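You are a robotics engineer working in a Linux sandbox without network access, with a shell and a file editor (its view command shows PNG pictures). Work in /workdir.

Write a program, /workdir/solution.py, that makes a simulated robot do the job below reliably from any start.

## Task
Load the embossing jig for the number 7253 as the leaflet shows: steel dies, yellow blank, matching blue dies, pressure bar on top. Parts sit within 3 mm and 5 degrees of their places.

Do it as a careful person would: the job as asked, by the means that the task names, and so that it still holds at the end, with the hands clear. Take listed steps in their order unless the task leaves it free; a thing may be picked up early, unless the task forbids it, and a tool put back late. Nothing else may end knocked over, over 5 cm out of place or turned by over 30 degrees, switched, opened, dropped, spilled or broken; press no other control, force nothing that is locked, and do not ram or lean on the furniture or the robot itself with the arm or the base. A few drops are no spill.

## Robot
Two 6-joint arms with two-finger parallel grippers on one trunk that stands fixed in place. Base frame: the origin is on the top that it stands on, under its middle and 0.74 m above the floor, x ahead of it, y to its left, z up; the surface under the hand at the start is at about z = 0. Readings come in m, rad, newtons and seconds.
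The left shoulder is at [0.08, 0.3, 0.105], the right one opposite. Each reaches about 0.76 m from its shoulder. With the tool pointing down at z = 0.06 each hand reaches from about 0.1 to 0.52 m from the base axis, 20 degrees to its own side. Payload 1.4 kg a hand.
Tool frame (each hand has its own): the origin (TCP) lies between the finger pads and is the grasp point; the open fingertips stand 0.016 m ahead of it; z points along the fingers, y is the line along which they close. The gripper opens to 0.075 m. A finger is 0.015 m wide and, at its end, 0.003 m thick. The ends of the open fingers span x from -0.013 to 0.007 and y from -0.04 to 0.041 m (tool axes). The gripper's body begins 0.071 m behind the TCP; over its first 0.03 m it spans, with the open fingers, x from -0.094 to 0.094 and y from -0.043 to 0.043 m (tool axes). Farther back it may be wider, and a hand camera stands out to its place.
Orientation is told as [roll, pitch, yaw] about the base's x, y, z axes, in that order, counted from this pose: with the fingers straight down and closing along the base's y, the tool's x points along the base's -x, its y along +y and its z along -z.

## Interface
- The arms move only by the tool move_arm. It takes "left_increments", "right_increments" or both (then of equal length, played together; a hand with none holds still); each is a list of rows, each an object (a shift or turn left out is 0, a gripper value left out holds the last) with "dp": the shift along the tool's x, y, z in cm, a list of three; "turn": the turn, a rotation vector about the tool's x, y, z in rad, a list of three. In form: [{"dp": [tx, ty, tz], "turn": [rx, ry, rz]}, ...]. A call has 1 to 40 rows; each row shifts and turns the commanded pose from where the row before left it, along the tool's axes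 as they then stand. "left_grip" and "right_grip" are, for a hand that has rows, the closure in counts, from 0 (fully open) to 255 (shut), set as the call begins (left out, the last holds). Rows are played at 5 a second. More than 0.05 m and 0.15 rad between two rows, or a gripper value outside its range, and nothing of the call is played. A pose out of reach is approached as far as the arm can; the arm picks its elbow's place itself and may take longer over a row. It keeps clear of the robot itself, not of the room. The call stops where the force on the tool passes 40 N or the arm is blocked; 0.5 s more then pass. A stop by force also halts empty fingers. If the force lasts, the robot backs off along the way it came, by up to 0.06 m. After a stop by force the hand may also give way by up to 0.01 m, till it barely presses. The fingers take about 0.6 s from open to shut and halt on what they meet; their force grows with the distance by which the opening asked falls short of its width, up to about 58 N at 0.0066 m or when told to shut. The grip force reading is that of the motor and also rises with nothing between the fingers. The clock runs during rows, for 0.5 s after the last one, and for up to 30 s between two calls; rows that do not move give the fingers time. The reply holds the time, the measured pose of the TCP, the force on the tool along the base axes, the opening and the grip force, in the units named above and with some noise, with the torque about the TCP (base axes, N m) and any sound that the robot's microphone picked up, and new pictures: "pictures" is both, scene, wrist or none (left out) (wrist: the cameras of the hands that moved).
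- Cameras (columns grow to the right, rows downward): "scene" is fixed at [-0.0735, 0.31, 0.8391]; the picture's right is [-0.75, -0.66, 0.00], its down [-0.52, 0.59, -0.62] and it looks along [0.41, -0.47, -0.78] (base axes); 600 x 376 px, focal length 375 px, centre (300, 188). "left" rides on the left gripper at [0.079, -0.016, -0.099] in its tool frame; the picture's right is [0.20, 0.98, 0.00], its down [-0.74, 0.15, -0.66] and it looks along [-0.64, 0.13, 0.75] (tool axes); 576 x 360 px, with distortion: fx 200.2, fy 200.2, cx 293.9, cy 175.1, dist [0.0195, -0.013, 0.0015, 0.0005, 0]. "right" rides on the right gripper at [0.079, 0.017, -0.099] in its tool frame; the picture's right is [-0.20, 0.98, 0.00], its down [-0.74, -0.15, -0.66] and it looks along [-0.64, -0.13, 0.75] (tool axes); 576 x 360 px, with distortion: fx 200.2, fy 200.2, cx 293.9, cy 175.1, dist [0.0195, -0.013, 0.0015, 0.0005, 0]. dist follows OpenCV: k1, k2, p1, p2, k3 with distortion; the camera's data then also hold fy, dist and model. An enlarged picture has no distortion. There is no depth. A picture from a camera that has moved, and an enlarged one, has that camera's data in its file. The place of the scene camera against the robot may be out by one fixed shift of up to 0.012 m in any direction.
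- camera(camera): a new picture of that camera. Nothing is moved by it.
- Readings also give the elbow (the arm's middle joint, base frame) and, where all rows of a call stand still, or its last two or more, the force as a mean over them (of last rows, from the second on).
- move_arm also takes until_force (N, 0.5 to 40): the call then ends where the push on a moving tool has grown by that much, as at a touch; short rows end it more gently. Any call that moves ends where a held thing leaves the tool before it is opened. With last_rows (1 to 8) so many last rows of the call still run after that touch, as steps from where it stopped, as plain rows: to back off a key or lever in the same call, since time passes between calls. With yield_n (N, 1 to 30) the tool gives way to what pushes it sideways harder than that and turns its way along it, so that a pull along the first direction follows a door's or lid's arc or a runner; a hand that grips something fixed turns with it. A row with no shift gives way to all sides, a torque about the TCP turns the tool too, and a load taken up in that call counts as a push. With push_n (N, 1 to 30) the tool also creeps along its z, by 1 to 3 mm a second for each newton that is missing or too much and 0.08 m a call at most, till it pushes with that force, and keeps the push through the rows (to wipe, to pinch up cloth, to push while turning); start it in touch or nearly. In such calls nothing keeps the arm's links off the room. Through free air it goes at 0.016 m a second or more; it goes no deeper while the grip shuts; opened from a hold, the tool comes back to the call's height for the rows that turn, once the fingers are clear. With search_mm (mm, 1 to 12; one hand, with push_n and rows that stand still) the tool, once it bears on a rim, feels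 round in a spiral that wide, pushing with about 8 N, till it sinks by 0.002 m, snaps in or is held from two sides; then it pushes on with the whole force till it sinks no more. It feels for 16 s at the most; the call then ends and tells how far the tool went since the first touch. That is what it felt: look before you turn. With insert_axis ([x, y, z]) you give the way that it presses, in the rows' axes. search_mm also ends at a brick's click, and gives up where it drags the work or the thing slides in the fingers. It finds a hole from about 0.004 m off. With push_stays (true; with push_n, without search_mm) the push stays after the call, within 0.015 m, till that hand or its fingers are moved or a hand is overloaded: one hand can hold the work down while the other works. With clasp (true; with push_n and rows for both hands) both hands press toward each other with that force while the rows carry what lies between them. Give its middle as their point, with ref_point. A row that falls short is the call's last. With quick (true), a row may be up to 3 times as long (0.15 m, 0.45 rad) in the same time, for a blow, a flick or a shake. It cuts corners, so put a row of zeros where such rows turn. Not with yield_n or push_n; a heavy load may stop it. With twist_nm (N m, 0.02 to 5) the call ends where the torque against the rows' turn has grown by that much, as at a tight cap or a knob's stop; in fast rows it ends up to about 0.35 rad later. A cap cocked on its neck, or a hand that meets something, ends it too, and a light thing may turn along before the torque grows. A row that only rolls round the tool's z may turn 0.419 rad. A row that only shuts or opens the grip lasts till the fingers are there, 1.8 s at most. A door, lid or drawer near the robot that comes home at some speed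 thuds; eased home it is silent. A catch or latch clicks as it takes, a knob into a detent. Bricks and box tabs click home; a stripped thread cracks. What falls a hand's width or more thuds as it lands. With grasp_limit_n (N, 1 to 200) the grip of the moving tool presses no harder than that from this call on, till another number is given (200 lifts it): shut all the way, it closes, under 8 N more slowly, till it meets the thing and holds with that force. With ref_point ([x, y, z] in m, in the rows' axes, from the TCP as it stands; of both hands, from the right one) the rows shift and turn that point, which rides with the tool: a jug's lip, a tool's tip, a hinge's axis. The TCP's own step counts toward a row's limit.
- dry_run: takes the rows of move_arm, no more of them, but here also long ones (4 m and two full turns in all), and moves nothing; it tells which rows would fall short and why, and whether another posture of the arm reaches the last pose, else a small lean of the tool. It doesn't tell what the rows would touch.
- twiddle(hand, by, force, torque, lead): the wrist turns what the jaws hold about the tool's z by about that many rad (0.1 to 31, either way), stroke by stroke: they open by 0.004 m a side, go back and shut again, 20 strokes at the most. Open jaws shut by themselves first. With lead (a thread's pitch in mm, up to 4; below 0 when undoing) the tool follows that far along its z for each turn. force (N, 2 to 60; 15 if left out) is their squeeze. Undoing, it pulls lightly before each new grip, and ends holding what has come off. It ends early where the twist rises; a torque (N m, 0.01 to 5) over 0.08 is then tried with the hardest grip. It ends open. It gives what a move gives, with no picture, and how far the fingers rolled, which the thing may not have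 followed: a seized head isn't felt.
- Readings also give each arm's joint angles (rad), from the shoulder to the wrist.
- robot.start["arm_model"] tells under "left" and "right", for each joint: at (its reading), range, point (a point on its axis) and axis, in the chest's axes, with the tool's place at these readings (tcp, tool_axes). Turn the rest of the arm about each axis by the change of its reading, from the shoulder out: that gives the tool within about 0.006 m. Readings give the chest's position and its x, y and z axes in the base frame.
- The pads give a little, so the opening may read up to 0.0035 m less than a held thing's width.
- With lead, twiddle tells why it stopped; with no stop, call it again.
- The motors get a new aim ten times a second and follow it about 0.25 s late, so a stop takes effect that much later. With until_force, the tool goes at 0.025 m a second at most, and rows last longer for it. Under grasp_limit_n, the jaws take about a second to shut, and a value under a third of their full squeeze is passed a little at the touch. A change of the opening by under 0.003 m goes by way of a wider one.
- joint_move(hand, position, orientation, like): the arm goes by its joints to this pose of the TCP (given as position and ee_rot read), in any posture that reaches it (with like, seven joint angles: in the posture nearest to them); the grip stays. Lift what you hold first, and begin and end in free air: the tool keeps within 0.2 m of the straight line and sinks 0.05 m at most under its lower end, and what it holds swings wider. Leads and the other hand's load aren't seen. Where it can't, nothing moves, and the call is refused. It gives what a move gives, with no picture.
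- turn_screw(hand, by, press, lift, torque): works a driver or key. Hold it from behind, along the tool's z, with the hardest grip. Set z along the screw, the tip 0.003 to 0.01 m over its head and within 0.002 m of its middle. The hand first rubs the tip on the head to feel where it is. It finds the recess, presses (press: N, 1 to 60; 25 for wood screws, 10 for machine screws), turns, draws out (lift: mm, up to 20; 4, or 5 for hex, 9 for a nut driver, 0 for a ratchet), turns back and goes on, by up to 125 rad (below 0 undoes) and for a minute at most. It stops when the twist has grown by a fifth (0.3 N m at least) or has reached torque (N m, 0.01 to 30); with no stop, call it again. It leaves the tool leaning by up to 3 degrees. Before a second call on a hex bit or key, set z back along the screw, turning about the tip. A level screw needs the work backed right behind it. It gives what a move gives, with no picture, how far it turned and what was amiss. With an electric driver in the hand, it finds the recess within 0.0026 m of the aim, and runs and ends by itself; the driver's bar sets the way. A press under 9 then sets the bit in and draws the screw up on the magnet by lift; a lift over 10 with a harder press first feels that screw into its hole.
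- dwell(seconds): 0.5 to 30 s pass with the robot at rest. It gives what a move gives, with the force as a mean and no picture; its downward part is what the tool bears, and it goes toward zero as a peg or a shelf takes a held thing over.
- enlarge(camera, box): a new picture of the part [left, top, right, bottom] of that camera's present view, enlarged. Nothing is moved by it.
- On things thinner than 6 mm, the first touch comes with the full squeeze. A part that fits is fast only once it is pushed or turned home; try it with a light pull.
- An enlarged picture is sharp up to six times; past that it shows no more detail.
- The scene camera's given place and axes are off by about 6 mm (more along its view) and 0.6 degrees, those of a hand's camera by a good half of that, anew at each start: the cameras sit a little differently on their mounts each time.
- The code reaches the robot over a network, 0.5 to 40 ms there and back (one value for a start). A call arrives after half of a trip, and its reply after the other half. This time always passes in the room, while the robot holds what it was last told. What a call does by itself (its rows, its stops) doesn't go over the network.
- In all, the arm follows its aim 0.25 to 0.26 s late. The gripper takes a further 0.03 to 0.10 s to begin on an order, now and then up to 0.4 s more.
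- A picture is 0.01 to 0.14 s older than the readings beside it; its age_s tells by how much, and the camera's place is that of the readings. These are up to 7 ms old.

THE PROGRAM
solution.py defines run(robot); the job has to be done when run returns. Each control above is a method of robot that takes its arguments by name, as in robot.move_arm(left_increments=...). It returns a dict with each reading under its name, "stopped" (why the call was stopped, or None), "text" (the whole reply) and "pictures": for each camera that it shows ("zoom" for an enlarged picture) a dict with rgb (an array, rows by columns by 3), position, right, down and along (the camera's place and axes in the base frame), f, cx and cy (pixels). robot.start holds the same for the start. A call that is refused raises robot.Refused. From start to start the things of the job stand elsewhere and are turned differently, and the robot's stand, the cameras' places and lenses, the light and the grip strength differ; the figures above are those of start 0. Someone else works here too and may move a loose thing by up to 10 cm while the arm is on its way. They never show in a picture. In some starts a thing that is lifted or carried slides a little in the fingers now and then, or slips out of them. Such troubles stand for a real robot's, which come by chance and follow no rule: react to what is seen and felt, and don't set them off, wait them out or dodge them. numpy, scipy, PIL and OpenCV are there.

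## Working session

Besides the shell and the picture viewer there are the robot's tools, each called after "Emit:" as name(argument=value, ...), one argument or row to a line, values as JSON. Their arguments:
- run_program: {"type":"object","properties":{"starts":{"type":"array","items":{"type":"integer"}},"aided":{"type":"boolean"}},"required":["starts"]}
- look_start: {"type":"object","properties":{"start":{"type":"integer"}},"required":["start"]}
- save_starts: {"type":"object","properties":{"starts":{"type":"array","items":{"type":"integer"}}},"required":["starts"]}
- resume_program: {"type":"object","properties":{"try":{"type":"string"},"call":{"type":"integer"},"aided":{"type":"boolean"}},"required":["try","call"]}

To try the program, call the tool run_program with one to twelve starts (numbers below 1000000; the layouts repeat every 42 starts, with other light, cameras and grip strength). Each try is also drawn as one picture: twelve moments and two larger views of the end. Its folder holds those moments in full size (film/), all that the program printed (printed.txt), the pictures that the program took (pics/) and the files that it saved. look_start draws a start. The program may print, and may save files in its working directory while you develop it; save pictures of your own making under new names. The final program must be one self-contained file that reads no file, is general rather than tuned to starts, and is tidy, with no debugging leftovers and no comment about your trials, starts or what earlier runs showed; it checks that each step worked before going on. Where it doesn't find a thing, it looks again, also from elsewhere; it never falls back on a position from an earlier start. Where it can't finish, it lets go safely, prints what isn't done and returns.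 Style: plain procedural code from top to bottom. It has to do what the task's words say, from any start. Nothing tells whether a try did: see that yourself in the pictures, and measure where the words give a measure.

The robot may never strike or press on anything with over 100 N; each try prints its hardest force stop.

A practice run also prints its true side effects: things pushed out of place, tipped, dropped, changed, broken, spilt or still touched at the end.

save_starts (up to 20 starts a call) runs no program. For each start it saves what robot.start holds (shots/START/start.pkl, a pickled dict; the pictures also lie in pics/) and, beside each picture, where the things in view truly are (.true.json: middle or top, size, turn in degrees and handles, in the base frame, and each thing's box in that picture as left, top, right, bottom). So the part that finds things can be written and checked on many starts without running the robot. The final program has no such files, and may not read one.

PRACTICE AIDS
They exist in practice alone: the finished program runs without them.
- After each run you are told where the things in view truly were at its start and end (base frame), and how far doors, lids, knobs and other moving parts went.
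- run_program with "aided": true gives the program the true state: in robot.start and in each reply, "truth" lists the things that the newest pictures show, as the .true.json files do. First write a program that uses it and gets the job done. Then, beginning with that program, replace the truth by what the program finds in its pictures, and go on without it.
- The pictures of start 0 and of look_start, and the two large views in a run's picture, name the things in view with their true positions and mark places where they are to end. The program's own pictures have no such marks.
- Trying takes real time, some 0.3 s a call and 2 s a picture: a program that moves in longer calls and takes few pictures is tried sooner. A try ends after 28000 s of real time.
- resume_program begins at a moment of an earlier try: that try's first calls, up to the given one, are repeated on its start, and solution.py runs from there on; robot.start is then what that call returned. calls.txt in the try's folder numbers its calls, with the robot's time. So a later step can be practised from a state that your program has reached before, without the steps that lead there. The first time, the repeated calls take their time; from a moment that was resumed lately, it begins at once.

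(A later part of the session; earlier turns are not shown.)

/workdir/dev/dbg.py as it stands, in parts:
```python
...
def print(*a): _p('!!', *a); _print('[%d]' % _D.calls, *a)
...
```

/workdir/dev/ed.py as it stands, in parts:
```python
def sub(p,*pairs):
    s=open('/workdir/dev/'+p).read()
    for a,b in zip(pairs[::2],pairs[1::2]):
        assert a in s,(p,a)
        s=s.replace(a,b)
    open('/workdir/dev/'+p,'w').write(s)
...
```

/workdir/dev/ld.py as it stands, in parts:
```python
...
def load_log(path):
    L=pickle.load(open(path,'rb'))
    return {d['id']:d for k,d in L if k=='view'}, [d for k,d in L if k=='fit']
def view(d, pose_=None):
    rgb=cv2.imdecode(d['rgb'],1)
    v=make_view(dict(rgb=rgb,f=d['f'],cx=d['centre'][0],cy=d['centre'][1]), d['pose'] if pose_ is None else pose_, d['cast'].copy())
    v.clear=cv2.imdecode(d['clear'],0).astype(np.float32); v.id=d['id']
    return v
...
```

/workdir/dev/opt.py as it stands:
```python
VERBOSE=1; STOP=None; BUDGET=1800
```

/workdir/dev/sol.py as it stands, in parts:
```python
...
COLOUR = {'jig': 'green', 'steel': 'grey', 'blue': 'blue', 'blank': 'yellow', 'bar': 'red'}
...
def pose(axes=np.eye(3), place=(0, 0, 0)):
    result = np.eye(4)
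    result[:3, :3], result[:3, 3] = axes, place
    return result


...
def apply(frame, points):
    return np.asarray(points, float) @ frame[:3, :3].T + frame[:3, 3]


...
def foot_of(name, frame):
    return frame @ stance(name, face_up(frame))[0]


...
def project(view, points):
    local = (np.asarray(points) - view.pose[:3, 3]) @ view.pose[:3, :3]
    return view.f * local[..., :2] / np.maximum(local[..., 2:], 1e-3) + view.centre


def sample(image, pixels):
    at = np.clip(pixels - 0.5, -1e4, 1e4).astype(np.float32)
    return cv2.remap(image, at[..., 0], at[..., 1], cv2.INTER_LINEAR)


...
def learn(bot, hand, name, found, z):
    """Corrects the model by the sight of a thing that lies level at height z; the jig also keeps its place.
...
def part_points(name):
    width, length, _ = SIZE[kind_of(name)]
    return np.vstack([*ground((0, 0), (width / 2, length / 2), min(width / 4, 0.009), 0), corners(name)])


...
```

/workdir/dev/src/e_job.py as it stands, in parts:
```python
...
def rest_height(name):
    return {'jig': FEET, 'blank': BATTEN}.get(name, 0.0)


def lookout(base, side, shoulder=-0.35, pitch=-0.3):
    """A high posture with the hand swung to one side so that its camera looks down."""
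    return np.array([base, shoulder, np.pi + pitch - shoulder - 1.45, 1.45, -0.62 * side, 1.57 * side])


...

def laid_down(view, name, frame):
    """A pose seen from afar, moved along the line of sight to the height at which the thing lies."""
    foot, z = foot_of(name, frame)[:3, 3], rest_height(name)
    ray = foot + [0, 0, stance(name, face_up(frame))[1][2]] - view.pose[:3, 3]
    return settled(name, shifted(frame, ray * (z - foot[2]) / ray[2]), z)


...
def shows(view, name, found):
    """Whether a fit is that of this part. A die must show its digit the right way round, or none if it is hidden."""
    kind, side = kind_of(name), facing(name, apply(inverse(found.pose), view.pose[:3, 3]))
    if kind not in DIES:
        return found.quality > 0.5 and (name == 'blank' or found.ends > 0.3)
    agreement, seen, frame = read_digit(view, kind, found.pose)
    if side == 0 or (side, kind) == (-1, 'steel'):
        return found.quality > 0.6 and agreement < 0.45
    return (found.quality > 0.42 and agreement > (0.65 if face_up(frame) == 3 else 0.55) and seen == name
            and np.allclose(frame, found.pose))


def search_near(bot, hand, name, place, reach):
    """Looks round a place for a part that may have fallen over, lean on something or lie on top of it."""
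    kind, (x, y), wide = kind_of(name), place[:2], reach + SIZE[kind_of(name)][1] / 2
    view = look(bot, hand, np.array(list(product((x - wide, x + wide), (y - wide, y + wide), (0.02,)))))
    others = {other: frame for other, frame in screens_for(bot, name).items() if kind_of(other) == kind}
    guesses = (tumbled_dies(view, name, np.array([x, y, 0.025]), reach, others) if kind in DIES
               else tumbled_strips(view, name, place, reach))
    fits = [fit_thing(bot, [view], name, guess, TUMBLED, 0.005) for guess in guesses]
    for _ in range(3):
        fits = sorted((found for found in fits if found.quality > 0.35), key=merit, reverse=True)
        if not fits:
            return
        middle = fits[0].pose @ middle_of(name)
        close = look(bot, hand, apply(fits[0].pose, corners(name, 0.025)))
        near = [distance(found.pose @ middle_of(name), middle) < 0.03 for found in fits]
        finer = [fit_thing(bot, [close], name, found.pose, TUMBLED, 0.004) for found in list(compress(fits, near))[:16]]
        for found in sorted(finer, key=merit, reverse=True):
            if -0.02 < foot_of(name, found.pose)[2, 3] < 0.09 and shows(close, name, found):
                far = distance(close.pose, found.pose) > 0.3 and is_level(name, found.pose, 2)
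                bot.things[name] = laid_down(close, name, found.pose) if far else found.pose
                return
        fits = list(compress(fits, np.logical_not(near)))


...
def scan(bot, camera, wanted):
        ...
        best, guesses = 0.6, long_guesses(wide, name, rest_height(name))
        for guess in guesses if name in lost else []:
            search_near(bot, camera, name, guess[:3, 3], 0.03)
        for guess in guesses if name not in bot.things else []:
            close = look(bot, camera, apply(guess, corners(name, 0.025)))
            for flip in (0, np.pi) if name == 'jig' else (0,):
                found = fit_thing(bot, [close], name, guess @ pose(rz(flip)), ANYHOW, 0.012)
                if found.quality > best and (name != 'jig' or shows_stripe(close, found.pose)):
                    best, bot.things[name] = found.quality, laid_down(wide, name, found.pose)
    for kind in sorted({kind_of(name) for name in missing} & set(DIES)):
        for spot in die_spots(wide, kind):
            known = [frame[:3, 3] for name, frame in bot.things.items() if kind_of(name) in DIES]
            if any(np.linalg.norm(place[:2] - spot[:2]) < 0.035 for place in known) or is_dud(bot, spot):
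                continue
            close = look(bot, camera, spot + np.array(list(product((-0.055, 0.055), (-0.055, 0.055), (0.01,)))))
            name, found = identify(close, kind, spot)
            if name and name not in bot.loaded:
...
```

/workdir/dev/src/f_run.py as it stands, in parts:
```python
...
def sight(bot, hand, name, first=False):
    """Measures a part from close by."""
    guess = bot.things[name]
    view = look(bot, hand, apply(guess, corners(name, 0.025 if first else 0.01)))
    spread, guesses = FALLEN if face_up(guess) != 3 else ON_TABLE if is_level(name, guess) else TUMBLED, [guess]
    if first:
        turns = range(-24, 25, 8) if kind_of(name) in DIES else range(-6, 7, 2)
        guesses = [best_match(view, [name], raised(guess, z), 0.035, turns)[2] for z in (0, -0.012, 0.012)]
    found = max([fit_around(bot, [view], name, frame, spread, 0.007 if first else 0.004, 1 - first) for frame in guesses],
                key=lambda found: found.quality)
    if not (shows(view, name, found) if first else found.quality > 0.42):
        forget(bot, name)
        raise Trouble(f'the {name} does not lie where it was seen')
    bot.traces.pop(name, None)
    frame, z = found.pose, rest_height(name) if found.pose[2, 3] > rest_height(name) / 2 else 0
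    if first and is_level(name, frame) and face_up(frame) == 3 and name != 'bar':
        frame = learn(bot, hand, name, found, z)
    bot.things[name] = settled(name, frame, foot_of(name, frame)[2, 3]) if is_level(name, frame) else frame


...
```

```bash
cd /workdir/runs; for r in 046_start55 047_start56; do grep -E "DRAG|NEAR|GRASP|!!|aside|SEATED|held" $r/dbg.txt | cut -c1-150 | head -40; echo; done
```

```text
[669    0] DRAG blank left [-18.9   3.7  14.4] shift [ 33.2 -22.3   0. ] at [414.7  50.5   9.6] r[-0.4 28.4] y-0.0
[691   37]  NEAR left blank [422.   53.1  -3.8] r[-0.9 13.8] y-0.5 tilt 14 TRUE[418 47 z0 y-90 t0] q0.90
[692   38] GRASP blank left cost 0.4 span 45 z-axis [ -0.  -17.4 -98.5] at [422.   53.1  -3.8] r[-0.9 13.8] y-0.5
[694   44] !! The blank does not lie as expected.
[696   46] GRASP blank left cost 0.0 span 45 z-axis [   0.    0. -100.] at [418.6  44.5  -1.5] r[ 0. -0.] y0.0
[724   78] !! The fingers have not got down beside the blank.
[725   79] DRAG blank left [-0.   3.7 16.4] shift [-0. 40.  0.] at [421.3  48.9  -2. ] r[ 0. -0.] y0.1
[744  100]  NEAR left blank [417.2  85.   18. ] r[ 0. -0.] y0.5 tilt 0 TRUE[423 78 z0 y-90 t0] q0.88
[745  101] GRASP blank left cost 0.4 span 45 z-axis [ -0.  -17.4 -98.5] at [417.2  85.   18. ] r[ 0. -0.] y0.5
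[747  105] !! The blank does not lie as expected.
[749  106] GRASP blank left cost 2.8 span 45 z-axis [ -0.  -46.9 -88.3] at [424.8  79.   -0.1] r[ 0. -0.] y-0.0
[772  123]  held [-37.3   0.3  45. ] n [-59.  -0. -81.] True w44.1
[774  126] MOVE stopped in row 9 (left hand): the held thing left the tool; the commanded pose is now the measured one ['stopped in row 9 (left hand):
[774  126] !! The left arm was stopped: stopped in row 9 (left hand): the held thing left the tool; the commanded pose is now the measured one.
[775  127] !! The blank has slipped out of the fingers.
[778  133]  NEAR left blank [427.2  77.2  -1.3] r[-0.  -0.3] y0.1 tilt 0 TRUE[422 77 z0 y-90 t0] q0.84
[778  133] DRAG blank left [ 0.4  3.7 16.4] shift [-40.4 201.    0. ] at [427.2  77.2  -1.3] r[-0.  -0.3] y0.1
[800  163]  NEAR left blank [390.  283.7  18. ] r[-0. -0.] y2.5 tilt 0 TRUE[395 280 z0 y-87 t0] q1.00
[801  164] GRASP blank left cost 0.4 span 45 z-axis [  0.   17.4 -98.5] at [390.  283.7  18. ] r[-0. -0.] y2.5
[803  166] !! The blank does not lie as expected.
[805  167] GRASP blank left cost 0.4 span 45 z-axis [  0.   17.4 -98.5] at [393.8 281.   -0. ] r[-0. -0.] y2.3
[823  180]  held [-47.4   0.1  30.4] n [-31.  -2. -95.] True w44.0
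[825  187] MOVE stopped in row 10 (left hand): the held thing left the tool; the commanded pose is now the measured one ['stopped in row 10 (left hand
[825  187] !! The left arm was stopped: stopped in row 10 (left hand): the held thing left the tool; the commanded pose is now the measured one.
[826  188] !! The blank has slipped out of the fingers.
[829  192]  NEAR left blank [443.2  47.6   0.5] r[-0.4  0.3] y8.1 tilt 1 TRUE[437 45 z0 y98 t0] q0.95
[833  198] GRASP blank right cost 0.4 span 45 z-axis [  0.   17.4 -98.5] at [443.2  47.6   0.5] r[-0.4  0.3] y8.1
[850  213]  held [-49.6  -0.   22.1] n [-17.   0. -99.] True w43.8

[891    0] DRAG blank right [16.9 -6.7 13.1] shift [  23.  -233.9    0. ] at [418.4  78.3   9.2] r[  2.4 -24.2] y5.6
[912   45]  NEAR right blank [ 497.9 -116.9   -0.3] r[-8.9 36.2] y16.1 tilt 41 TRUE[415 72 z0 y-86 t0] q0.25
[912   46] DRAG blank left [-19.9  47.   10.9] shift [25.8 81.   0. ] at [ 497.9 -116.9   -0.3] r[-8.9 36.2] y16.1
[917   56] !! The blank does not lie as expected.
[924   72]  NEAR right blank [ 493.  -131.7   29.6] r[-10.6  32.2] y11.2 tilt 36 TRUE[415 72 z0 y-86 t0] q0.39
[924   72] !! No hand can take the blank where it lies.
[927   77] GRASP blank left cost 10.5 span 45 z-axis [ 15.  -69.5 -70.4] at [ 493.  -131.7   29.6] r[-10.6  32.2] y11.2
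[930   85] !! The blank does not lie where it was seen.
[933   92]  NEAR left blank [ 501.1 -147.2   11.3] r[-18.1  25.5] y-3.0 tilt 33 TRUE[415 72 z0 y-86 t0] q0.58
[933   92] DRAG blank right [-18.3  31.8  12.7] shift [  63.5 -179.1    0. ] at [ 501.1 -147.2   11.3] r[-18.1  25.5] y-3.0
[937  108] !! The blank does not lie as expected.
[944  120]  NEAR right blank [ 502.9 -132.4    3.6] r[-8.1 33.3] y16.2 tilt 37 TRUE[415 72 z0 y-86 t0] q0.69
[944  120] !! No hand can take the blank where it lies.
[944  121] DRAG blank right [-19.2  -6.4  11.8] shift [11.  99.4  0. ] at [ 502.9 -132.4    3.6] r[-8.1 33.3] y16.2
[946  124] !! The blank does not lie where it was seen.
[950  130]  NEAR right blank [446.6 -68.8  34.3] r[ -8.7 -20.5] y13.1 tilt 23 TRUE[415 72 z0 y-86 t0] q0.33
[950  131] DRAG blank right [16.2 -7.  14.4] shift [  3.2 -99.9   0. ] at [446.6 -68.8  34.3] r[ -8.7 -20.5] y13.1
[952  134] !! The blank does not lie where it was seen.
[955  141]  NEAR right blank [419.7  42.6  18. ] r[0. 0.] y4.8 tilt 0 TRUE[415 72 z0 y-86 t0] q0.74
[958  149] GRASP blank left cost 0.0 span 45 z-axis [   0.    0. -100.] at [419.7  42.6  18. ] r[0. 0.] y4.8
[960  156] !! The blank does not lie as expected.
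[961  157] DRAG blank left [ 0.   6.7 14.3] shift [  17.8 -234.3    0. ] at [415.6  73.7   0.4] r[-0.  0.] y4.4
[982  204]  NEAR right blank [ 435.1 -143.5   18. ] r[ 0. -0.] y5.9 tilt 0 TRUE[438 -144 z0 y-85 t0] q0.90
[983  204] GRASP blank right cost 0.0 span 45 z-axis [   0.    0. -100.] at [ 435.1 -143.5   18. ] r[ 0. -0.] y5.9
[985  210] !! The blank does not lie as expected.
[987  211] GRASP blank right cost 0.0 span 45 z-axis [   0.    0. -100.] at [ 440.6 -145.1   -0.4] r[-0. -0.] y5.9
[1005  228]  held [-51.4   0.2  11.5] n [   1.    0. -100.] True w43.9
[1047  279] SEATED blank [-0.2 -0.2  1.5] r[ 0.1 -1.2] y-0.3 q0.99 jig [347.  -29.3   4.5] r[ 0.  -0.1] y-89.4 TRUE[345 -30 z0 y-90 t0]
```

```bash
cd /workdir/dev; python - <<'E'
from ed import *
sub('src/e_job.py',
'''def laid_down(view, name, frame):
    """A pose seen from afar, moved along the line of sight to the height at which the thing lies."""
    foot, z = foot_of(name, frame)[:3, 3], rest_height(name)
''','''def laid_down(view, name, frame, z):
    """A pose seen from afar, moved along the line of sight to the height z at which the thing lies."""
    foot = foot_of(name, frame)[:3, 3]
''',
'''def lookout(''','''def height_under(name, frame):
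    """The height of what a level part lies on: the blank may be on its batten or on the table."""
    return rest_height(name) * (frame[2, 3] > rest_height(name) / 2)


def lookout(''',
'''                bot.things[name] = laid_down(close, name, found.pose) if far else found.pose
''','''                z = height_under(name, found.pose)
                bot.things[name] = laid_down(close, name, found.pose, z) if far else found.pose
''',
'laid_down(wide, name, found.pose)','laid_down(wide, name, found.pose, rest_height(name))',
'''                bot.things[name] = laid_down(close, name, found.pose)
''','''                bot.things[name] = laid_down(close, name, found.pose, 0)
''',
'''        return found.quality > 0.5 and (name == 'blank' or found.ends > 0.3)
''','''        pixels = project(view, apply(found.pose, part_points(name)))[None]
        coloured = sample(view.maps[COLOUR[kind]] * view.clear, pixels).sum() > 0.3 * sample(view.clear, pixels).sum()
        return coloured and found.quality > 0.5 and (name == 'blank' or found.ends > 0.3)
''')
sub('src/f_run.py',
'''    frame, z = found.pose, rest_height(name) if found.pose[2, 3] > rest_height(name) / 2 else 0
''','''    frame = found.pose
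''','frame = learn(bot, hand, name, found, z)','frame = learn(bot, hand, name, found, height_under(name, frame))')
E
./build.sh dbg.py opt.py; cat > z44.py <<'E'
from ld import *
import glob
res={'blank':[],'bar':[]}
for p in sorted(glob.glob('../runs/034*/log.pkl')+glob.glob('../runs/040*/log.pkl')+glob.glob('../runs/04[4-7]*/log.pkl')):
    V,F=load_log(p); best={}
    for f in F:
        if f['name'] in res and f['by']=='sight' and f['doubt']>0.006 and f['quality']>0.5 and f['quality']>best.get(f['views'][0],{'quality':0})['quality']: best[f['views'][0]]=f
    for i,f in best.items():
        v=view(V[i],f['poses'][0]); px=project(v,apply(f['pose'],part_points(f['name'])))[None]
        r=sample(v.maps[COLOUR[f['name']]]*v.clear,px).sum()/sample(v.clear,px).sum(); res[f['name']].append(r)
        if r<0.55: print(p,i,f['name'],'q%.2f r%.2f'%(f['quality'],r))
for k in res: print(k,len(res[k]),np.percentile(res[k],[5,25,50])*100)
E
python z44.py
```

```text
../runs/034_start16/log.pkl 554 bar q0.90 r0.20
../runs/034_start30/log.pkl 557 bar q0.97 r0.44
../runs/040_start53/log.pkl 476 blank q0.73 r0.54
../runs/040_start55/log.pkl 519 blank q1.00 r0.55
../runs/040_start58/log.pkl 731 bar q0.97 r0.18
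../runs/040_start61/log.pkl 448 blank q1.00 r0.34
../runs/040_start61/log.pkl 901 bar q0.70 r0.33
../runs/040_start64/log.pkl 992 bar q0.88 r0.53
../runs/046_start55/log.pkl 694 blank q0.95 r0.45
../runs/046_start55/log.pkl 727 blank q1.00 r0.46
../runs/046_start55/log.pkl 751 blank q1.00 r0.27
../runs/046_start55/log.pkl 781 blank q1.00 r0.51
../runs/047_start56/log.pkl 894 blank q0.91 r0.52
../runs/047_start56/log.pkl 917 blank q0.77 r0.00
../runs/047_start56/log.pkl 937 blank q0.72 r0.00
../runs/047_start56/log.pkl 963 blank q0.83 r0.17
blank 136 [50.1 67.3 86.6]
bar 76 [50.9 84.6 94.7]
```

```bash
cd /workdir/dev; python - <<'E'
from ed import *
sub('src/e_job.py','''        coloured = sample(view.maps[COLOUR[kind]] * view.clear, pixels).sum() > 0.3 * sample(view.clear, pixels).sum()
''','''        coloured = sample(view.maps[COLOUR[kind]], pixels).mean() > 0.025
''')
E
./build.sh dbg.py opt.py; cp -r src src_v10
```

```text
(no output)
```

Emit:
run_program(
  starts=[63,65,66,67,68,69,70,71,72,73,103,105],
  aided=true,
)

```text
start 63: the program ran to its end; ended at 949 s after 722 calls; force stops 0; side effects: none; picture: runs/048_start63/film.png
truly, at the start (base frame, m): embossing jig middle [0.327, 0.209, 0.036], turned -152.0 degrees; plate blank middle [0.578, 0.203, 0.019], turned -142.0 degrees; pressure bar middle [0.408, -0.01, 0.007], turned -163.0 degrees; steel die middle [0.739, 0.216, 0.008], turned 90.0 degrees; steel die middle [0.435, 0.403, 0.008], turned -164.0 degrees; steel die middle [0.536, 0.295, 0.008], turned 102.0 degrees; steel die middle [0.686, 0.456, 0.008], turned 116.0 degrees; nylon die middle [0.075, 0.049, 0.007], turned -124.0 degrees; nylon die middle [0.145, -0.211, 0.007], turned 83.0 degrees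; nylon die middle [0.208, 0.04, 0.007], turned 33.0 degrees; nylon die middle [0.1, 0.139, 0.007], turned 59.0 degrees; reflective tape roll middle [0.255, -0.339, 0.013], turned 135.0 degrees; reflective tape roll middle [0.361, -0.375, 0.013], turned 135.0 degrees; reflective tape roll middle [0.449, -0.315, 0.013], turned 135.0 degrees; reflective tape roll middle [0.269, -0.453, 0.013], turned 135.0 degrees; reflective tape roll middle [0.17, -0.41, 0.013], turned 135.0 degrees
truly, at the end (base frame, m): embossing jig middle [0.327, 0.209, 0.036], turned -152.0 degrees; plate blank middle [0.327, 0.209, 0.037], turned -152.0 degrees; pressure bar middle [0.408, -0.01, 0.007], turned -163.0 degrees; steel die middle [0.35, 0.22, 0.029], turned -152.0 degrees; steel die middle [0.305, 0.197, 0.029], turned -152.0 degrees; steel die middle [0.261, 0.173, 0.029], turned -152.0 degrees; nylon die middle [0.074, 0.046, 0.007], turned -109.0 degrees; nylon die middle [0.145, -0.211, 0.007], turned 83.0 degrees; nylon die middle [0.208, 0.04, 0.007], turned 33.0 degrees; nylon die middle [0.1, 0.139, 0.007], turned 59.0 degrees; reflective tape roll middle [0.17, -0.41, 0.013], turned 135.0 degrees; reflective tape roll middle [0.269, -0.453, 0.013], turned 135.0 degrees; reflective tape roll middle [0.255, -0.339, 0.013], turned 135.0 degrees; reflective tape roll middle [0.361, -0.375, 0.013], turned 135.0 degrees; reflective tape roll middle [0.449, -0.315, 0.013], turned 135.0 degrees
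[86] No hand can take the steel 7 where it lies.
[138] No hand can take the steel 7 where it lies.
[188] The steel 7 does not lie where it was seen.
[258] The steel 7 does not sit in its place.
[361] The left arm was stopped: stopped in row 8 (left hand): the held thing left the tool; the commanded pose is now the measured one.
[362] The steel 5 has slipped out of the fingers.
[492] The left arm was stopped: stopped in row 15 (left hand): the held thing left the tool; the commanded pose is now the measured one.
[493] The steel 3 has slipped out of the fingers.
[676] The left arm has no clear way.
[678] The left arm has no clear way.
[679] The left arm has no clear way.
[680] There is no free place for the blue 7.
[681] There is no free place for the blue 7.
[682] There is no free place for the blue 7.
[683] There is no free place for the blue 7.
[684] There is no free place for the blue 7.
[685] There is no free place for the blue 7.
[686] There is no free place for the blue 7.
[687] There is no free place for the blue 7.
[688] There is no free place for the blue 7.
[689] There is no free place for the blue 7.
[690] There is no free place for the blue 7.
[691] There is no free place for the blue 7.
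[692] There is no free place for the blue 7.
[693] There is no free place for the blue 7.
[694] There is no free place for the blue 7.
[695] There is no free place for the blue 7.
[696] There is no free place for the blue 7.
[697] There is no free place for the blue 7.
[698] There is no free place for the blue 7.
[699] There is no free place for the blue 7.
[700] There is no free place for the blue 7.
[700] There is no free place for the blue 7.
[722] Not done: blue 7, blue 2, blue 5, blue 3, bar.

start 65: the program ran to its end; ended at 785 s after 680 calls; force stops 0; side effects: none; picture: runs/048_start65/film.png
truly, at the start (base frame, m): embossing jig middle [0.26, -0.004, 0.036], turned 32.0 degrees; plate blank middle [0.473, 0.13, 0.019], turned -85.0 degrees; pressure bar middle [0.449, -0.251, 0.007], turned -91.0 degrees; steel die middle [0.314, 0.182, 0.008], turned -99.0 degrees; steel die middle [0.458, 0.299, 0.008], turned -156.0 degrees; steel die middle [0.244, 0.343, 0.008], turned -82.0 degrees; steel die middle [0.282, 0.264, 0.008], turned 33.0 degrees; nylon die middle [0.269, -0.228, 0.007], turned -7.0 degrees; nylon die middle [0.202, -0.191, 0.007], turned -166.0 degrees; nylon die middle [0.548, -0.289, 0.007], turned -26.0 degrees; nylon die middle [0.364, -0.222, 0.007], turned -153.0 degrees; wooden batten middle [0.473, 0.13, 0.009], turned -85.0 degrees; reflective tape roll middle [0.61, 0.43, 0.013], turned -180.0 degrees; reflective tape roll middle [0.62, -0.46, 0.013], turned 180.0 degrees; reflective tape roll middle [0.71, 0.38, 0.013], turned 180.0 degrees; reflective tape roll middle [0.62, 0.55, 0.013], turned -180.0 degrees
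truly, at the end (base frame, m): embossing jig middle [0.26, -0.004, 0.036], turned 32.0 degrees; plate blank middle [0.261, -0.004, 0.037], turned 31.0 degrees; pressure bar middle [0.261, -0.004, 0.059], turned -148.0 degrees; steel die middle [0.196, -0.043, 0.029], turned 32.0 degrees; steel die middle [0.238, -0.017, 0.029], turned 32.0 degrees; steel die middle [0.281, 0.009, 0.029], turned 32.0 degrees; steel die middle [0.324, 0.035, 0.029], turned 32.0 degrees; nylon die middle [0.196, -0.043, 0.045], turned 32.0 degrees; nylon die middle [0.239, -0.017, 0.045], turned 32.0 degrees; nylon die middle [0.281, 0.009, 0.045], turned 31.0 degrees; nylon die middle [0.324, 0.035, 0.045], turned 32.0 degrees; printing screen middle [0.405, 0.69, 0.01], turned -87.0 degrees
[136] The left arm was stopped: stopped in row 9 (left hand): the held thing left the tool; the commanded pose is now the measured one.
[137] The steel 7 has slipped out of the fingers.
[202] The left arm was stopped: stopped in row 7 (left hand): the held thing left the tool; the commanded pose is now the measured one.
[203] The steel 2 has slipped out of the fingers.
[680] The jig is loaded.

start 66: the program ran to its end; ended at 812 s after 659 calls; force stops 0; side effects: none; picture: runs/048_start66/film.png
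truly, at the start (base frame, m): embossing jig middle [0.345, -0.03, 0.036], turned -90.0 degrees; plate blank middle [0.466, 0.06, 0.019], turned -96.0 degrees; pressure bar middle [0.378, -0.413, 0.007], turned -65.0 degrees; steel die middle [0.23, 0.1, 0.008], turned 10.0 degrees; steel die middle [0.353, 0.185, 0.008], turned 177.0 degrees; steel die middle [0.291, 0.31, 0.008], turned 18.0 degrees; steel die middle [0.112, 0.087, 0.008], turned 175.0 degrees; nylon die middle [0.224, -0.227, 0.007], turned 77.0 degrees; nylon die middle [0.461, -0.163, 0.007], turned 129.0 degrees; nylon die middle [0.193, -0.067, 0.007], turned 6.0 degrees; nylon die middle [0.225, -0.39, 0.007], turned 140.0 degrees; wooden batten middle [0.466, 0.06, 0.009], turned -96.0 degrees; reflective tape roll middle [0.61, 0.43, 0.013], turned -180.0 degrees; reflective tape roll middle [0.62, -0.46, 0.013], turned 180.0 degrees; reflective tape roll middle [0.71, 0.38, 0.013], turned 180.0 degrees; reflective tape roll middle [0.62, 0.55, 0.013], turned -180.0 degrees
truly, at the end (base frame, m): embossing jig middle [0.345, -0.03, 0.036], turned -90.0 degrees; plate blank middle [0.345, -0.031, 0.037], turned -90.0 degrees; pressure bar middle [0.345, -0.03, 0.059], turned 90.0 degrees; steel die middle [0.345, 0.045, 0.029], turned -90.0 degrees; steel die middle [0.345, -0.005, 0.029], turned -90.0 degrees; steel die middle [0.345, -0.055, 0.029], turned -90.0 degrees; steel die middle [0.345, -0.105, 0.029], turned -90.0 degrees; nylon die middle [0.345, 0.045, 0.045], turned -90.0 degrees; nylon die middle [0.345, -0.005, 0.045], turned -90.0 degrees; nylon die middle [0.345, -0.055, 0.045], turned -90.0 degrees; nylon die middle [0.345, -0.105, 0.045], turned -90.0 degrees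; printing screen middle [0.405, 0.69, 0.01], turned -87.0 degrees
[659] The jig is loaded.

start 67: the program ran to its end; ended at 904 s after 754 calls; force stops 0; side effects: none; picture: runs/048_start67/film.png
truly, at the start (base frame, m): embossing jig middle [0.345, -0.03, 0.036], turned -90.0 degrees; plate blank middle [0.517, 0.068, 0.019], turned -87.0 degrees; pressure bar middle [0.513, -0.227, 0.007], turned -106.0 degrees; steel die middle [0.463, 0.281, 0.008], turned -106.0 degrees; steel die middle [0.436, 0.079, 0.008], turned -166.0 degrees; steel die middle [0.196, 0.286, 0.008], turned 10.0 degrees; steel die middle [0.18, 0.056, 0.008], turned 176.0 degrees; nylon die middle [0.221, -0.252, 0.007], turned 139.0 degrees; nylon die middle [0.17, -0.074, 0.007], turned -115.0 degrees; nylon die middle [0.144, -0.342, 0.007], turned 8.0 degrees; nylon die middle [0.333, -0.366, 0.007], turned 37.0 degrees; reflective tape roll middle [0.61, 0.43, 0.013], turned -180.0 degrees; wooden batten middle [0.517, 0.068, 0.009], turned -87.0 degrees; reflective tape roll middle [0.62, -0.46, 0.013], turned 180.0 degrees; reflective tape roll middle [0.71, 0.38, 0.013], turned 180.0 degrees; reflective tape roll middle [0.62, 0.55, 0.013], turned -180.0 degrees
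truly, at the end (base frame, m): embossing jig middle [0.345, -0.03, 0.036], turned -90.0 degrees; plate blank middle [0.346, -0.031, 0.037], turned -90.0 degrees; pressure bar middle [0.345, -0.03, 0.059], turned -90.0 degrees; steel die middle [0.345, 0.045, 0.029], turned -90.0 degrees; steel die middle [0.345, -0.005, 0.029], turned -90.0 degrees; steel die middle [0.345, -0.055, 0.029], turned -90.0 degrees; nylon die middle [0.345, 0.045, 0.045], turned -90.0 degrees; nylon die middle [0.345, -0.005, 0.045], turned -90.0 degrees; nylon die middle [0.345, -0.055, 0.045], turned -90.0 degrees; nylon die middle [0.345, -0.105, 0.045], turned -90.0 degrees; printing screen middle [0.405, 0.69, 0.01], turned -87.0 degrees
[754] The jig is loaded.

start 68: the program ran to its end; ended at 740 s after 648 calls; force stops 0; side effects: none; picture: runs/048_start68/film.png
truly, at the start (base frame, m): embossing jig middle [0.298, -0.149, 0.036], turned -47.0 degrees; plate blank middle [0.346, 0.086, 0.019], turned -44.0 degrees; pressure bar middle [0.555, -0.101, 0.007], turned -34.0 degrees; steel die middle [0.12, 0.146, 0.008], turned 115.0 degrees; steel die middle [0.33, -0.03, 0.008], turned 135.0 degrees; steel die middle [0.428, -0.113, 0.008], turned -106.0 degrees; steel die middle [0.228, 0.189, 0.008], turned -48.0 degrees; nylon die middle [0.225, -0.252, 0.007], turned 29.0 degrees; nylon die middle [0.605, -0.418, 0.007], turned 61.0 degrees; nylon die middle [0.497, -0.316, 0.007], turned -112.0 degrees; nylon die middle [0.411, -0.402, 0.007], turned -137.0 degrees; reflective tape roll middle [0.304, 0.417, 0.013], turned -135.0 degrees; reflective tape roll middle [0.198, 0.382, 0.013], turned -135.0 degrees; wooden batten middle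 [0.346, 0.086, 0.009], turned -44.0 degrees; reflective tape roll middle [0.226, 0.509, 0.013], turned -135.0 degrees; embossing leaflet middle [0.546, 0.118, 0.133], turned -45.0 degrees
truly, at the end (base frame, m): embossing jig middle [0.298, -0.149, 0.036], turned -47.0 degrees; plate blank middle [0.299, -0.149, 0.037], turned 133.0 degrees; pressure bar middle [0.298, -0.149, 0.059], turned -47.0 degrees; steel die middle [0.246, -0.095, 0.029], turned -47.0 degrees; steel die middle [0.28, -0.131, 0.029], turned -46.0 degrees; steel die middle [0.315, -0.167, 0.029], turned -47.0 degrees; steel die middle [0.349, -0.203, 0.029], turned -46.0 degrees; nylon die middle [0.246, -0.095, 0.045], turned -46.0 degrees; nylon die middle [0.281, -0.131, 0.045], turned -47.0 degrees; nylon die middle [0.315, -0.167, 0.045], turned -47.0 degrees; nylon die middle [0.349, -0.204, 0.045], turned -47.0 degrees; reflective tape roll middle [0.12, 0.474, 0.013], turned -135.0 degrees; reflective tape roll middle [0.198, 0.382, 0.013], turned -135.0 degrees; reflective tape roll middle [0.226, 0.509, 0.013], turned -135.0 degrees; reflective tape roll middle [0.127, 0.58, 0.013], turned -135.0 degrees; reflective tape roll middle [0.304, 0.417, 0.013], turned -135.0 degrees
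[490] The fingers have not got down beside the blue 5.
[638] The bar does not sit in its place.
[648] The jig is loaded.

start 69: the program ran to its end; ended at 752 s after 663 calls; force stops 0; side effects: none; picture: runs/048_start69/film.png
truly, at the start (base frame, m): embossing jig middle [0.354, 0.247, 0.036], turned -53.0 degrees; plate blank middle [0.537, 0.128, 0.019], turned -140.0 degrees; pressure bar middle [0.302, -0.087, 0.007], turned -150.0 degrees; steel die middle [0.567, 0.329, 0.008], turned 96.0 degrees; steel die middle [0.56, 0.454, 0.008], turned -94.0 degrees; steel die middle [0.483, 0.369, 0.008], turned -163.0 degrees; steel die middle [0.696, 0.326, 0.008], turned 173.0 degrees; nylon die middle [0.175, 0.055, 0.007], turned -136.0 degrees; nylon die middle [0.153, -0.119, 0.007], turned 126.0 degrees; nylon die middle [0.086, -0.07, 0.007], turned 158.0 degrees; nylon die middle [0.264, 0.082, 0.007], turned 48.0 degrees; reflective tape roll middle [0.255, -0.339, 0.013], turned 135.0 degrees; reflective tape roll middle [0.361, -0.375, 0.013], turned 135.0 degrees; reflective tape roll middle [0.449, -0.315, 0.013], turned 135.0 degrees; reflective tape roll middle [0.269, -0.453, 0.013], turned 135.0 degrees; reflective tape roll middle [0.17, -0.41, 0.013], turned 135.0 degrees
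truly, at the end (base frame, m): embossing jig middle [0.354, 0.247, 0.036], turned -53.0 degrees; plate blank middle [0.355, 0.246, 0.037], turned 127.0 degrees; pressure bar middle [0.355, 0.247, 0.059], turned 127.0 degrees; steel die middle [0.309, 0.306, 0.029], turned -53.0 degrees; steel die middle [0.339, 0.267, 0.029], turned -53.0 degrees; steel die middle [0.37, 0.227, 0.029], turned -53.0 degrees; steel die middle [0.4, 0.187, 0.029], turned -53.0 degrees; nylon die middle [0.309, 0.306, 0.045], turned -52.0 degrees; nylon die middle [0.339, 0.267, 0.045], turned -52.0 degrees; nylon die middle [0.37, 0.227, 0.045], turned -53.0 degrees; nylon die middle [0.4, 0.187, 0.045], turned -53.0 degrees; reflective tape roll middle [0.17, -0.41, 0.013], turned 135.0 degrees; reflective tape roll middle [0.269, -0.453, 0.013], turned 135.0 degrees; reflective tape roll middle [0.255, -0.339, 0.013], turned 135.0 degrees; reflective tape roll middle [0.361, -0.375, 0.013], turned 135.0 degrees; reflective tape roll middle [0.449, -0.315, 0.013], turned 135.0 degrees
[508] The left arm was stopped: stopped in row 8 (left hand): the held thing left the tool; the commanded pose is now the measured one.
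[509] The blue 5 has slipped out of the fingers.
[511] The left arm has not got to its goal.
[663] The jig is loaded.

start 70: the program ran to its end; ended at 1148 s after 929 calls; force stops 0; side effects: none; picture: runs/048_start70/film.png
truly, at the start (base frame, m): embossing jig middle [0.22, -0.086, 0.036], turned 147.0 degrees; plate blank middle [0.53, 0.077, 0.019], turned -93.0 degrees; pressure bar middle [0.543, -0.29, 0.007], turned -88.0 degrees; steel die middle [0.317, 0.227, 0.008], turned 4.0 degrees; steel die middle [0.169, 0.168, 0.008], turned 60.0 degrees; steel die middle [0.162, 0.076, 0.008], turned -83.0 degrees; steel die middle [0.418, -0.007, 0.008], turned -27.0 degrees; nylon die middle [0.2, -0.265, 0.007], turned -84.0 degrees; nylon die middle [0.456, -0.317, 0.007], turned 101.0 degrees; nylon die middle [0.315, -0.329, 0.007], turned 19.0 degrees; nylon die middle [0.447, -0.103, 0.007], turned 12.0 degrees; reflective tape roll middle [0.61, 0.38, 0.013], turned -180.0 degrees; wooden batten middle [0.53, 0.077, 0.009], turned -93.0 degrees; reflective tape roll middle [0.62, 0.5, 0.013], turned -180.0 degrees; reflective tape roll middle [0.71, 0.33, 0.013], turned 180.0 degrees; embossing leaflet middle [0.674, -0.088, 0.133], turned -90.0 degrees
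truly, at the end (base frame, m): embossing jig middle [0.22, -0.086, 0.036], turned 147.0 degrees; plate blank middle [0.219, -0.086, 0.037], turned 147.0 degrees; pressure bar middle [0.22, -0.086, 0.059], turned 147.0 degrees; steel die middle [0.283, -0.126, 0.029], turned 147.0 degrees; steel die middle [0.241, -0.099, 0.029], turned 148.0 degrees; steel die middle [0.199, -0.072, 0.029], turned 147.0 degrees; steel die middle [0.157, -0.046, 0.029], turned 147.0 degrees; nylon die middle [0.283, -0.126, 0.045], turned 147.0 degrees; nylon die middle [0.241, -0.099, 0.045], turned 147.0 degrees; nylon die middle [0.199, -0.072, 0.045], turned 147.0 degrees; nylon die middle [0.157, -0.045, 0.045], turned 148.0 degrees; printing screen middle [0.405, 0.64, 0.01], turned -87.0 degrees
[89] The steel 7 does not lie as expected.
[109] The left arm was stopped: stopped in row 15 (left hand): the held thing left the tool; the commanded pose is now the measured one.
[110] The steel 7 has slipped out of the fingers.
[311] The fingers have missed the blank.
[316] The blank does not lie as expected.
[324] No hand can take the blank where it lies.
[326] The left arm has no clear way.
[364] The fingers have missed the blank.
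[367] The blank does not lie as expected.
[370] The blank does not lie as expected.
[374] The blank does not lie as expected.
[420] The fingers have missed the blank.
[440] The fingers have missed the blank.
[469] The left arm was stopped: stopped in row 19 (left hand): the held thing left the tool; the commanded pose is now the measured one.
[470] The blank has slipped out of the fingers.
[724] The blue 3 does not lie as expected.
[787] The right arm was stopped: stopped in row 3 (right hand): the held thing left the tool; the commanded pose is now the measured one.
[788] The bar has slipped out of the fingers.
[816] The right arm was stopped: stopped in row 14 (right hand): the held thing left the tool; the commanded pose is now the measured one.
[817] The bar has slipped out of the fingers.
[828] The bar does not lie where it was seen.
[929] The jig is loaded.

start 71: the program ran to its end; ended at 752 s after 670 calls; force stops 0; side effects: none; picture: runs/048_start71/film.png
truly, at the start (base frame, m): embossing jig middle [0.345, -0.03, 0.036], turned -90.0 degrees; plate blank middle [0.5, 0.071, 0.019], turned -92.0 degrees; pressure bar middle [0.525, -0.257, 0.007], turned 94.0 degrees; steel die middle [0.366, 0.264, 0.008], turned 128.0 degrees; steel die middle [0.236, 0.184, 0.008], turned 125.0 degrees; steel die middle [0.524, 0.31, 0.008], turned -22.0 degrees; steel die middle [0.259, 0.292, 0.008], turned -121.0 degrees; nylon die middle [0.152, -0.095, 0.007], turned 159.0 degrees; nylon die middle [0.386, -0.376, 0.007], turned -97.0 degrees; nylon die middle [0.243, -0.169, 0.007], turned -28.0 degrees; nylon die middle [0.235, 0.003, 0.007], turned 17.0 degrees; wooden batten middle [0.5, 0.071, 0.009], turned -92.0 degrees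; reflective tape roll middle [0.61, 0.43, 0.013], turned -180.0 degrees; reflective tape roll middle [0.62, -0.46, 0.013], turned 180.0 degrees; reflective tape roll middle [0.71, 0.38, 0.013], turned 180.0 degrees; reflective tape roll middle [0.62, 0.55, 0.013], turned -180.0 degrees
truly, at the end (base frame, m): embossing jig middle [0.345, -0.03, 0.036], turned -90.0 degrees; plate blank middle [0.345, -0.031, 0.037], turned -90.0 degrees; pressure bar middle [0.345, -0.03, 0.059], turned 90.0 degrees; steel die middle [0.345, 0.045, 0.029], turned -90.0 degrees; steel die middle [0.345, -0.005, 0.029], turned -90.0 degrees; steel die middle [0.345, -0.055, 0.029], turned -90.0 degrees; steel die middle [0.345, -0.105, 0.029], turned -90.0 degrees; nylon die middle [0.345, 0.045, 0.045], turned -90.0 degrees; nylon die middle [0.345, -0.005, 0.045], turned -90.0 degrees; nylon die middle [0.345, -0.055, 0.045], turned -90.0 degrees; nylon die middle [0.345, -0.105, 0.045], turned -90.0 degrees; printing screen middle [0.405, 0.69, 0.01], turned -87.0 degrees
[670] The jig is loaded.

start 72: the program ran to its end; ended at 732 s after 618 calls; force stops 0; side effects: none; picture: runs/048_start72/film.png
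truly, at the start (base frame, m): embossing jig middle [0.196, -0.115, 0.036], turned 83.0 degrees; plate blank middle [0.517, 0.03, 0.019], turned -89.0 degrees; pressure bar middle [0.437, -0.266, 0.007], turned -76.0 degrees; steel die middle [0.329, 0.073, 0.008], turned -61.0 degrees; steel die middle [0.41, 0.03, 0.008], turned -172.0 degrees; steel die middle [0.451, 0.248, 0.008], turned -97.0 degrees; nylon die middle [0.329, -0.441, 0.007], turned -172.0 degrees; nylon die middle [0.204, -0.36, 0.007], turned -159.0 degrees; nylon die middle [0.327, -0.133, 0.007], turned -6.0 degrees; nylon die middle [0.322, -0.268, 0.007], turned 87.0 degrees; reflective tape roll middle [0.61, 0.33, 0.013], turned -180.0 degrees; reflective tape roll middle [0.62, 0.45, 0.013], turned -180.0 degrees; wooden batten middle [0.517, 0.03, 0.009], turned -89.0 degrees; printing screen middle [0.405, 0.59, 0.01], turned -87.0 degrees; reflective tape roll middle [0.71, 0.28, 0.013], turned 180.0 degrees; reflective tape roll middle [0.72, 0.4, 0.013], turned -180.0 degrees
truly, at the end (base frame, m): embossing jig middle [0.196, -0.115, 0.036], turned 83.0 degrees; plate blank middle [0.195, -0.116, 0.037], turned -97.0 degrees; pressure bar middle [0.196, -0.115, 0.059], turned 83.0 degrees; steel die middle [0.187, -0.189, 0.029], turned 83.0 degrees; steel die middle [0.193, -0.14, 0.029], turned 83.0 degrees; steel die middle [0.199, -0.09, 0.029], turned 83.0 degrees; steel die middle [0.205, -0.041, 0.029], turned 83.0 degrees; nylon die middle [0.187, -0.189, 0.045], turned 83.0 degrees; nylon die middle [0.193, -0.14, 0.045], turned 83.0 degrees; nylon die middle [0.199, -0.09, 0.045], turned 83.0 degrees; nylon die middle [0.205, -0.04, 0.045], turned 83.0 degrees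; printing screen middle [0.405, 0.59, 0.01], turned -87.0 degrees
[618] The jig is loaded.

start 73: the program ran to its end; ended at 756 s after 626 calls; force stops 0; side effects: none; picture: runs/048_start73/film.png
truly, at the start (base frame, m): embossing jig middle [0.261, -0.009, 0.036], turned -153.0 degrees; plate blank middle [0.484, 0.135, 0.019], turned -82.0 degrees; pressure bar middle [0.475, -0.133, 0.007], turned 89.0 degrees; steel die middle [0.535, -0.015, 0.008], turned 153.0 degrees; steel die middle [0.389, 0.177, 0.008], turned -177.0 degrees; steel die middle [0.278, 0.406, 0.008], turned 75.0 degrees; nylon die middle [0.484, -0.33, 0.007], turned -73.0 degrees; nylon die middle [0.317, -0.215, 0.007], turned -173.0 degrees; nylon die middle [0.532, -0.179, 0.007], turned 21.0 degrees; nylon die middle [0.375, -0.299, 0.007], turned -61.0 degrees; wooden batten middle [0.484, 0.135, 0.009], turned -82.0 degrees; reflective tape roll middle [0.61, 0.43, 0.013], turned -180.0 degrees; reflective tape roll middle [0.62, -0.46, 0.013], turned 180.0 degrees; reflective tape roll middle [0.71, 0.38, 0.013], turned 180.0 degrees; reflective tape roll middle [0.74, -0.305, 0.013], turned 180.0 degrees; reflective tape roll middle [0.72, -0.41, 0.013], turned 180.0 degrees
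truly, at the end (base frame, m): embossing jig middle [0.261, -0.009, 0.036], turned -153.0 degrees; plate blank middle [0.262, -0.009, 0.037], turned 27.0 degrees; pressure bar middle [0.261, -0.009, 0.059], turned 27.0 degrees; steel die middle [0.328, 0.025, 0.029], turned -154.0 degrees; steel die middle [0.284, 0.002, 0.029], turned -153.0 degrees; steel die middle [0.239, -0.02, 0.029], turned -153.0 degrees; steel die middle [0.194, -0.043, 0.029], turned -154.0 degrees; nylon die middle [0.328, 0.025, 0.045], turned -153.0 degrees; nylon die middle [0.283, 0.002, 0.045], turned -153.0 degrees; nylon die middle [0.239, -0.02, 0.045], turned -153.0 degrees; nylon die middle [0.194, -0.042, 0.045], turned -153.0 degrees; printing screen middle [0.405, 0.69, 0.01], turned -87.0 degrees
[228] The steel 5 has slipped out of the fingers.
[626] The jig is loaded.

start 103: the program ran to its end; ended at 770 s after 627 calls; force stops 0; side effects: none; picture: runs/048_start103/film.png
truly, at the start (base frame, m): embossing jig middle [0.194, -0.215, 0.036], turned 91.0 degrees; plate blank middle [0.484, 0.05, 0.019], turned -77.0 degrees; pressure bar middle [0.332, -0.207, 0.007], turned 75.0 degrees; steel die middle [0.291, 0.016, 0.008], turned 148.0 degrees; steel die middle [0.384, 0.203, 0.008], turned -66.0 degrees; steel die middle [0.481, -0.153, 0.008], turned -179.0 degrees; steel die middle [0.221, 0.152, 0.008], turned -46.0 degrees; nylon die middle [0.186, -0.002, 0.007], turned 81.0 degrees; nylon die middle [0.421, -0.293, 0.007], turned -8.0 degrees; nylon die middle [0.198, -0.446, 0.007], turned 18.0 degrees; nylon die middle [0.38, -0.483, 0.007], turned -129.0 degrees; reflective tape roll middle [0.61, 0.33, 0.013], turned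 -180.0 degrees; wooden batten middle [0.484, 0.05, 0.009], turned -77.0 degrees; reflective tape roll middle [0.62, 0.45, 0.013], turned -180.0 degrees; embossing leaflet middle [0.673, -0.136, 0.133], turned -93.0 degrees; printing screen middle [0.405, 0.59, 0.01], turned -87.0 degrees
truly, at the end (base frame, m): embossing jig middle [0.194, -0.215, 0.036], turned 91.0 degrees; plate blank middle [0.194, -0.214, 0.037], turned -89.0 degrees; pressure bar middle [0.194, -0.215, 0.059], turned 91.0 degrees; steel die middle [0.195, -0.29, 0.029], turned 91.0 degrees; steel die middle [0.194, -0.24, 0.029], turned 91.0 degrees; steel die middle [0.193, -0.19, 0.029], turned 91.0 degrees; steel die middle [0.193, -0.14, 0.029], turned 91.0 degrees; nylon die middle [0.195, -0.29, 0.045], turned 91.0 degrees; nylon die middle [0.194, -0.24, 0.045], turned 91.0 degrees; nylon die middle [0.194, -0.19, 0.045], turned 91.0 degrees; nylon die middle [0.193, -0.14, 0.045], turned 91.0 degrees; printing screen middle [0.405, 0.59, 0.01], turned -87.0 degrees
[304] The steel 3 does not lie where it was seen.
[627] The jig is loaded.

start 105: the program ran to its end; ended at 1294 s after 1078 calls; force stops 0; side effects: none; picture: runs/048_start105/film.png
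truly, at the start (base frame, m): embossing jig middle [0.327, 0.209, 0.036], turned -152.0 degrees; plate blank middle [0.578, 0.203, 0.019], turned -142.0 degrees; pressure bar middle [0.408, -0.01, 0.007], turned -163.0 degrees; steel die middle [0.739, 0.216, 0.008], turned 90.0 degrees; steel die middle [0.435, 0.403, 0.008], turned -164.0 degrees; steel die middle [0.536, 0.295, 0.008], turned 102.0 degrees; steel die middle [0.686, 0.456, 0.008], turned 116.0 degrees; nylon die middle [0.075, 0.049, 0.007], turned -124.0 degrees; nylon die middle [0.145, -0.211, 0.007], turned 83.0 degrees; nylon die middle [0.208, 0.04, 0.007], turned 33.0 degrees; nylon die middle [0.1, 0.139, 0.007], turned 59.0 degrees; reflective tape roll middle [0.255, -0.339, 0.013], turned 135.0 degrees; reflective tape roll middle [0.361, -0.375, 0.013], turned 135.0 degrees; reflective tape roll middle [0.449, -0.315, 0.013], turned 135.0 degrees; reflective tape roll middle [0.269, -0.453, 0.013], turned 135.0 degrees; reflective tape roll middle [0.17, -0.41, 0.013], turned 135.0 degrees
truly, at the end (base frame, m): embossing jig middle [0.327, 0.209, 0.036], turned -152.0 degrees; plate blank middle [0.328, 0.209, 0.037], turned -152.0 degrees; pressure bar middle [0.328, 0.209, 0.059], turned -152.0 degrees; steel die middle [0.394, 0.244, 0.029], turned -152.0 degrees; steel die middle [0.35, 0.22, 0.029], turned -152.0 degrees; steel die middle [0.306, 0.197, 0.029], turned -152.0 degrees; steel die middle [0.261, 0.173, 0.029], turned -152.0 degrees; nylon die middle [0.394, 0.244, 0.045], turned -152.0 degrees; nylon die middle [0.35, 0.22, 0.045], turned -152.0 degrees; nylon die middle [0.305, 0.197, 0.045], turned -152.0 degrees; nylon die middle [0.261, 0.174, 0.045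], turned -152.0 degrees; reflective tape roll middle [0.17, -0.41, 0.013], turned 135.0 degrees; reflective tape roll middle [0.269, -0.453, 0.013], turned 135.0 degrees; reflective tape roll middle [0.255, -0.339, 0.013], turned 135.0 degrees; reflective tape roll middle [0.361, -0.375, 0.013], turned 135.0 degrees; reflective tape roll middle [0.449, -0.315, 0.013], turned 135.0 degrees
[86] No hand can take the steel 7 where it lies.
[184] The steel 7 does not lie where it was seen.
[231] The left arm has not got to its goal.
[595] The left arm has no clear way.
[678] The fingers have not got down beside the blue 2.
[828] The blue 3 does not lie where it was seen.
[836] The blue 3 does not lie where it was seen.
[1078] The jig is loaded.
```

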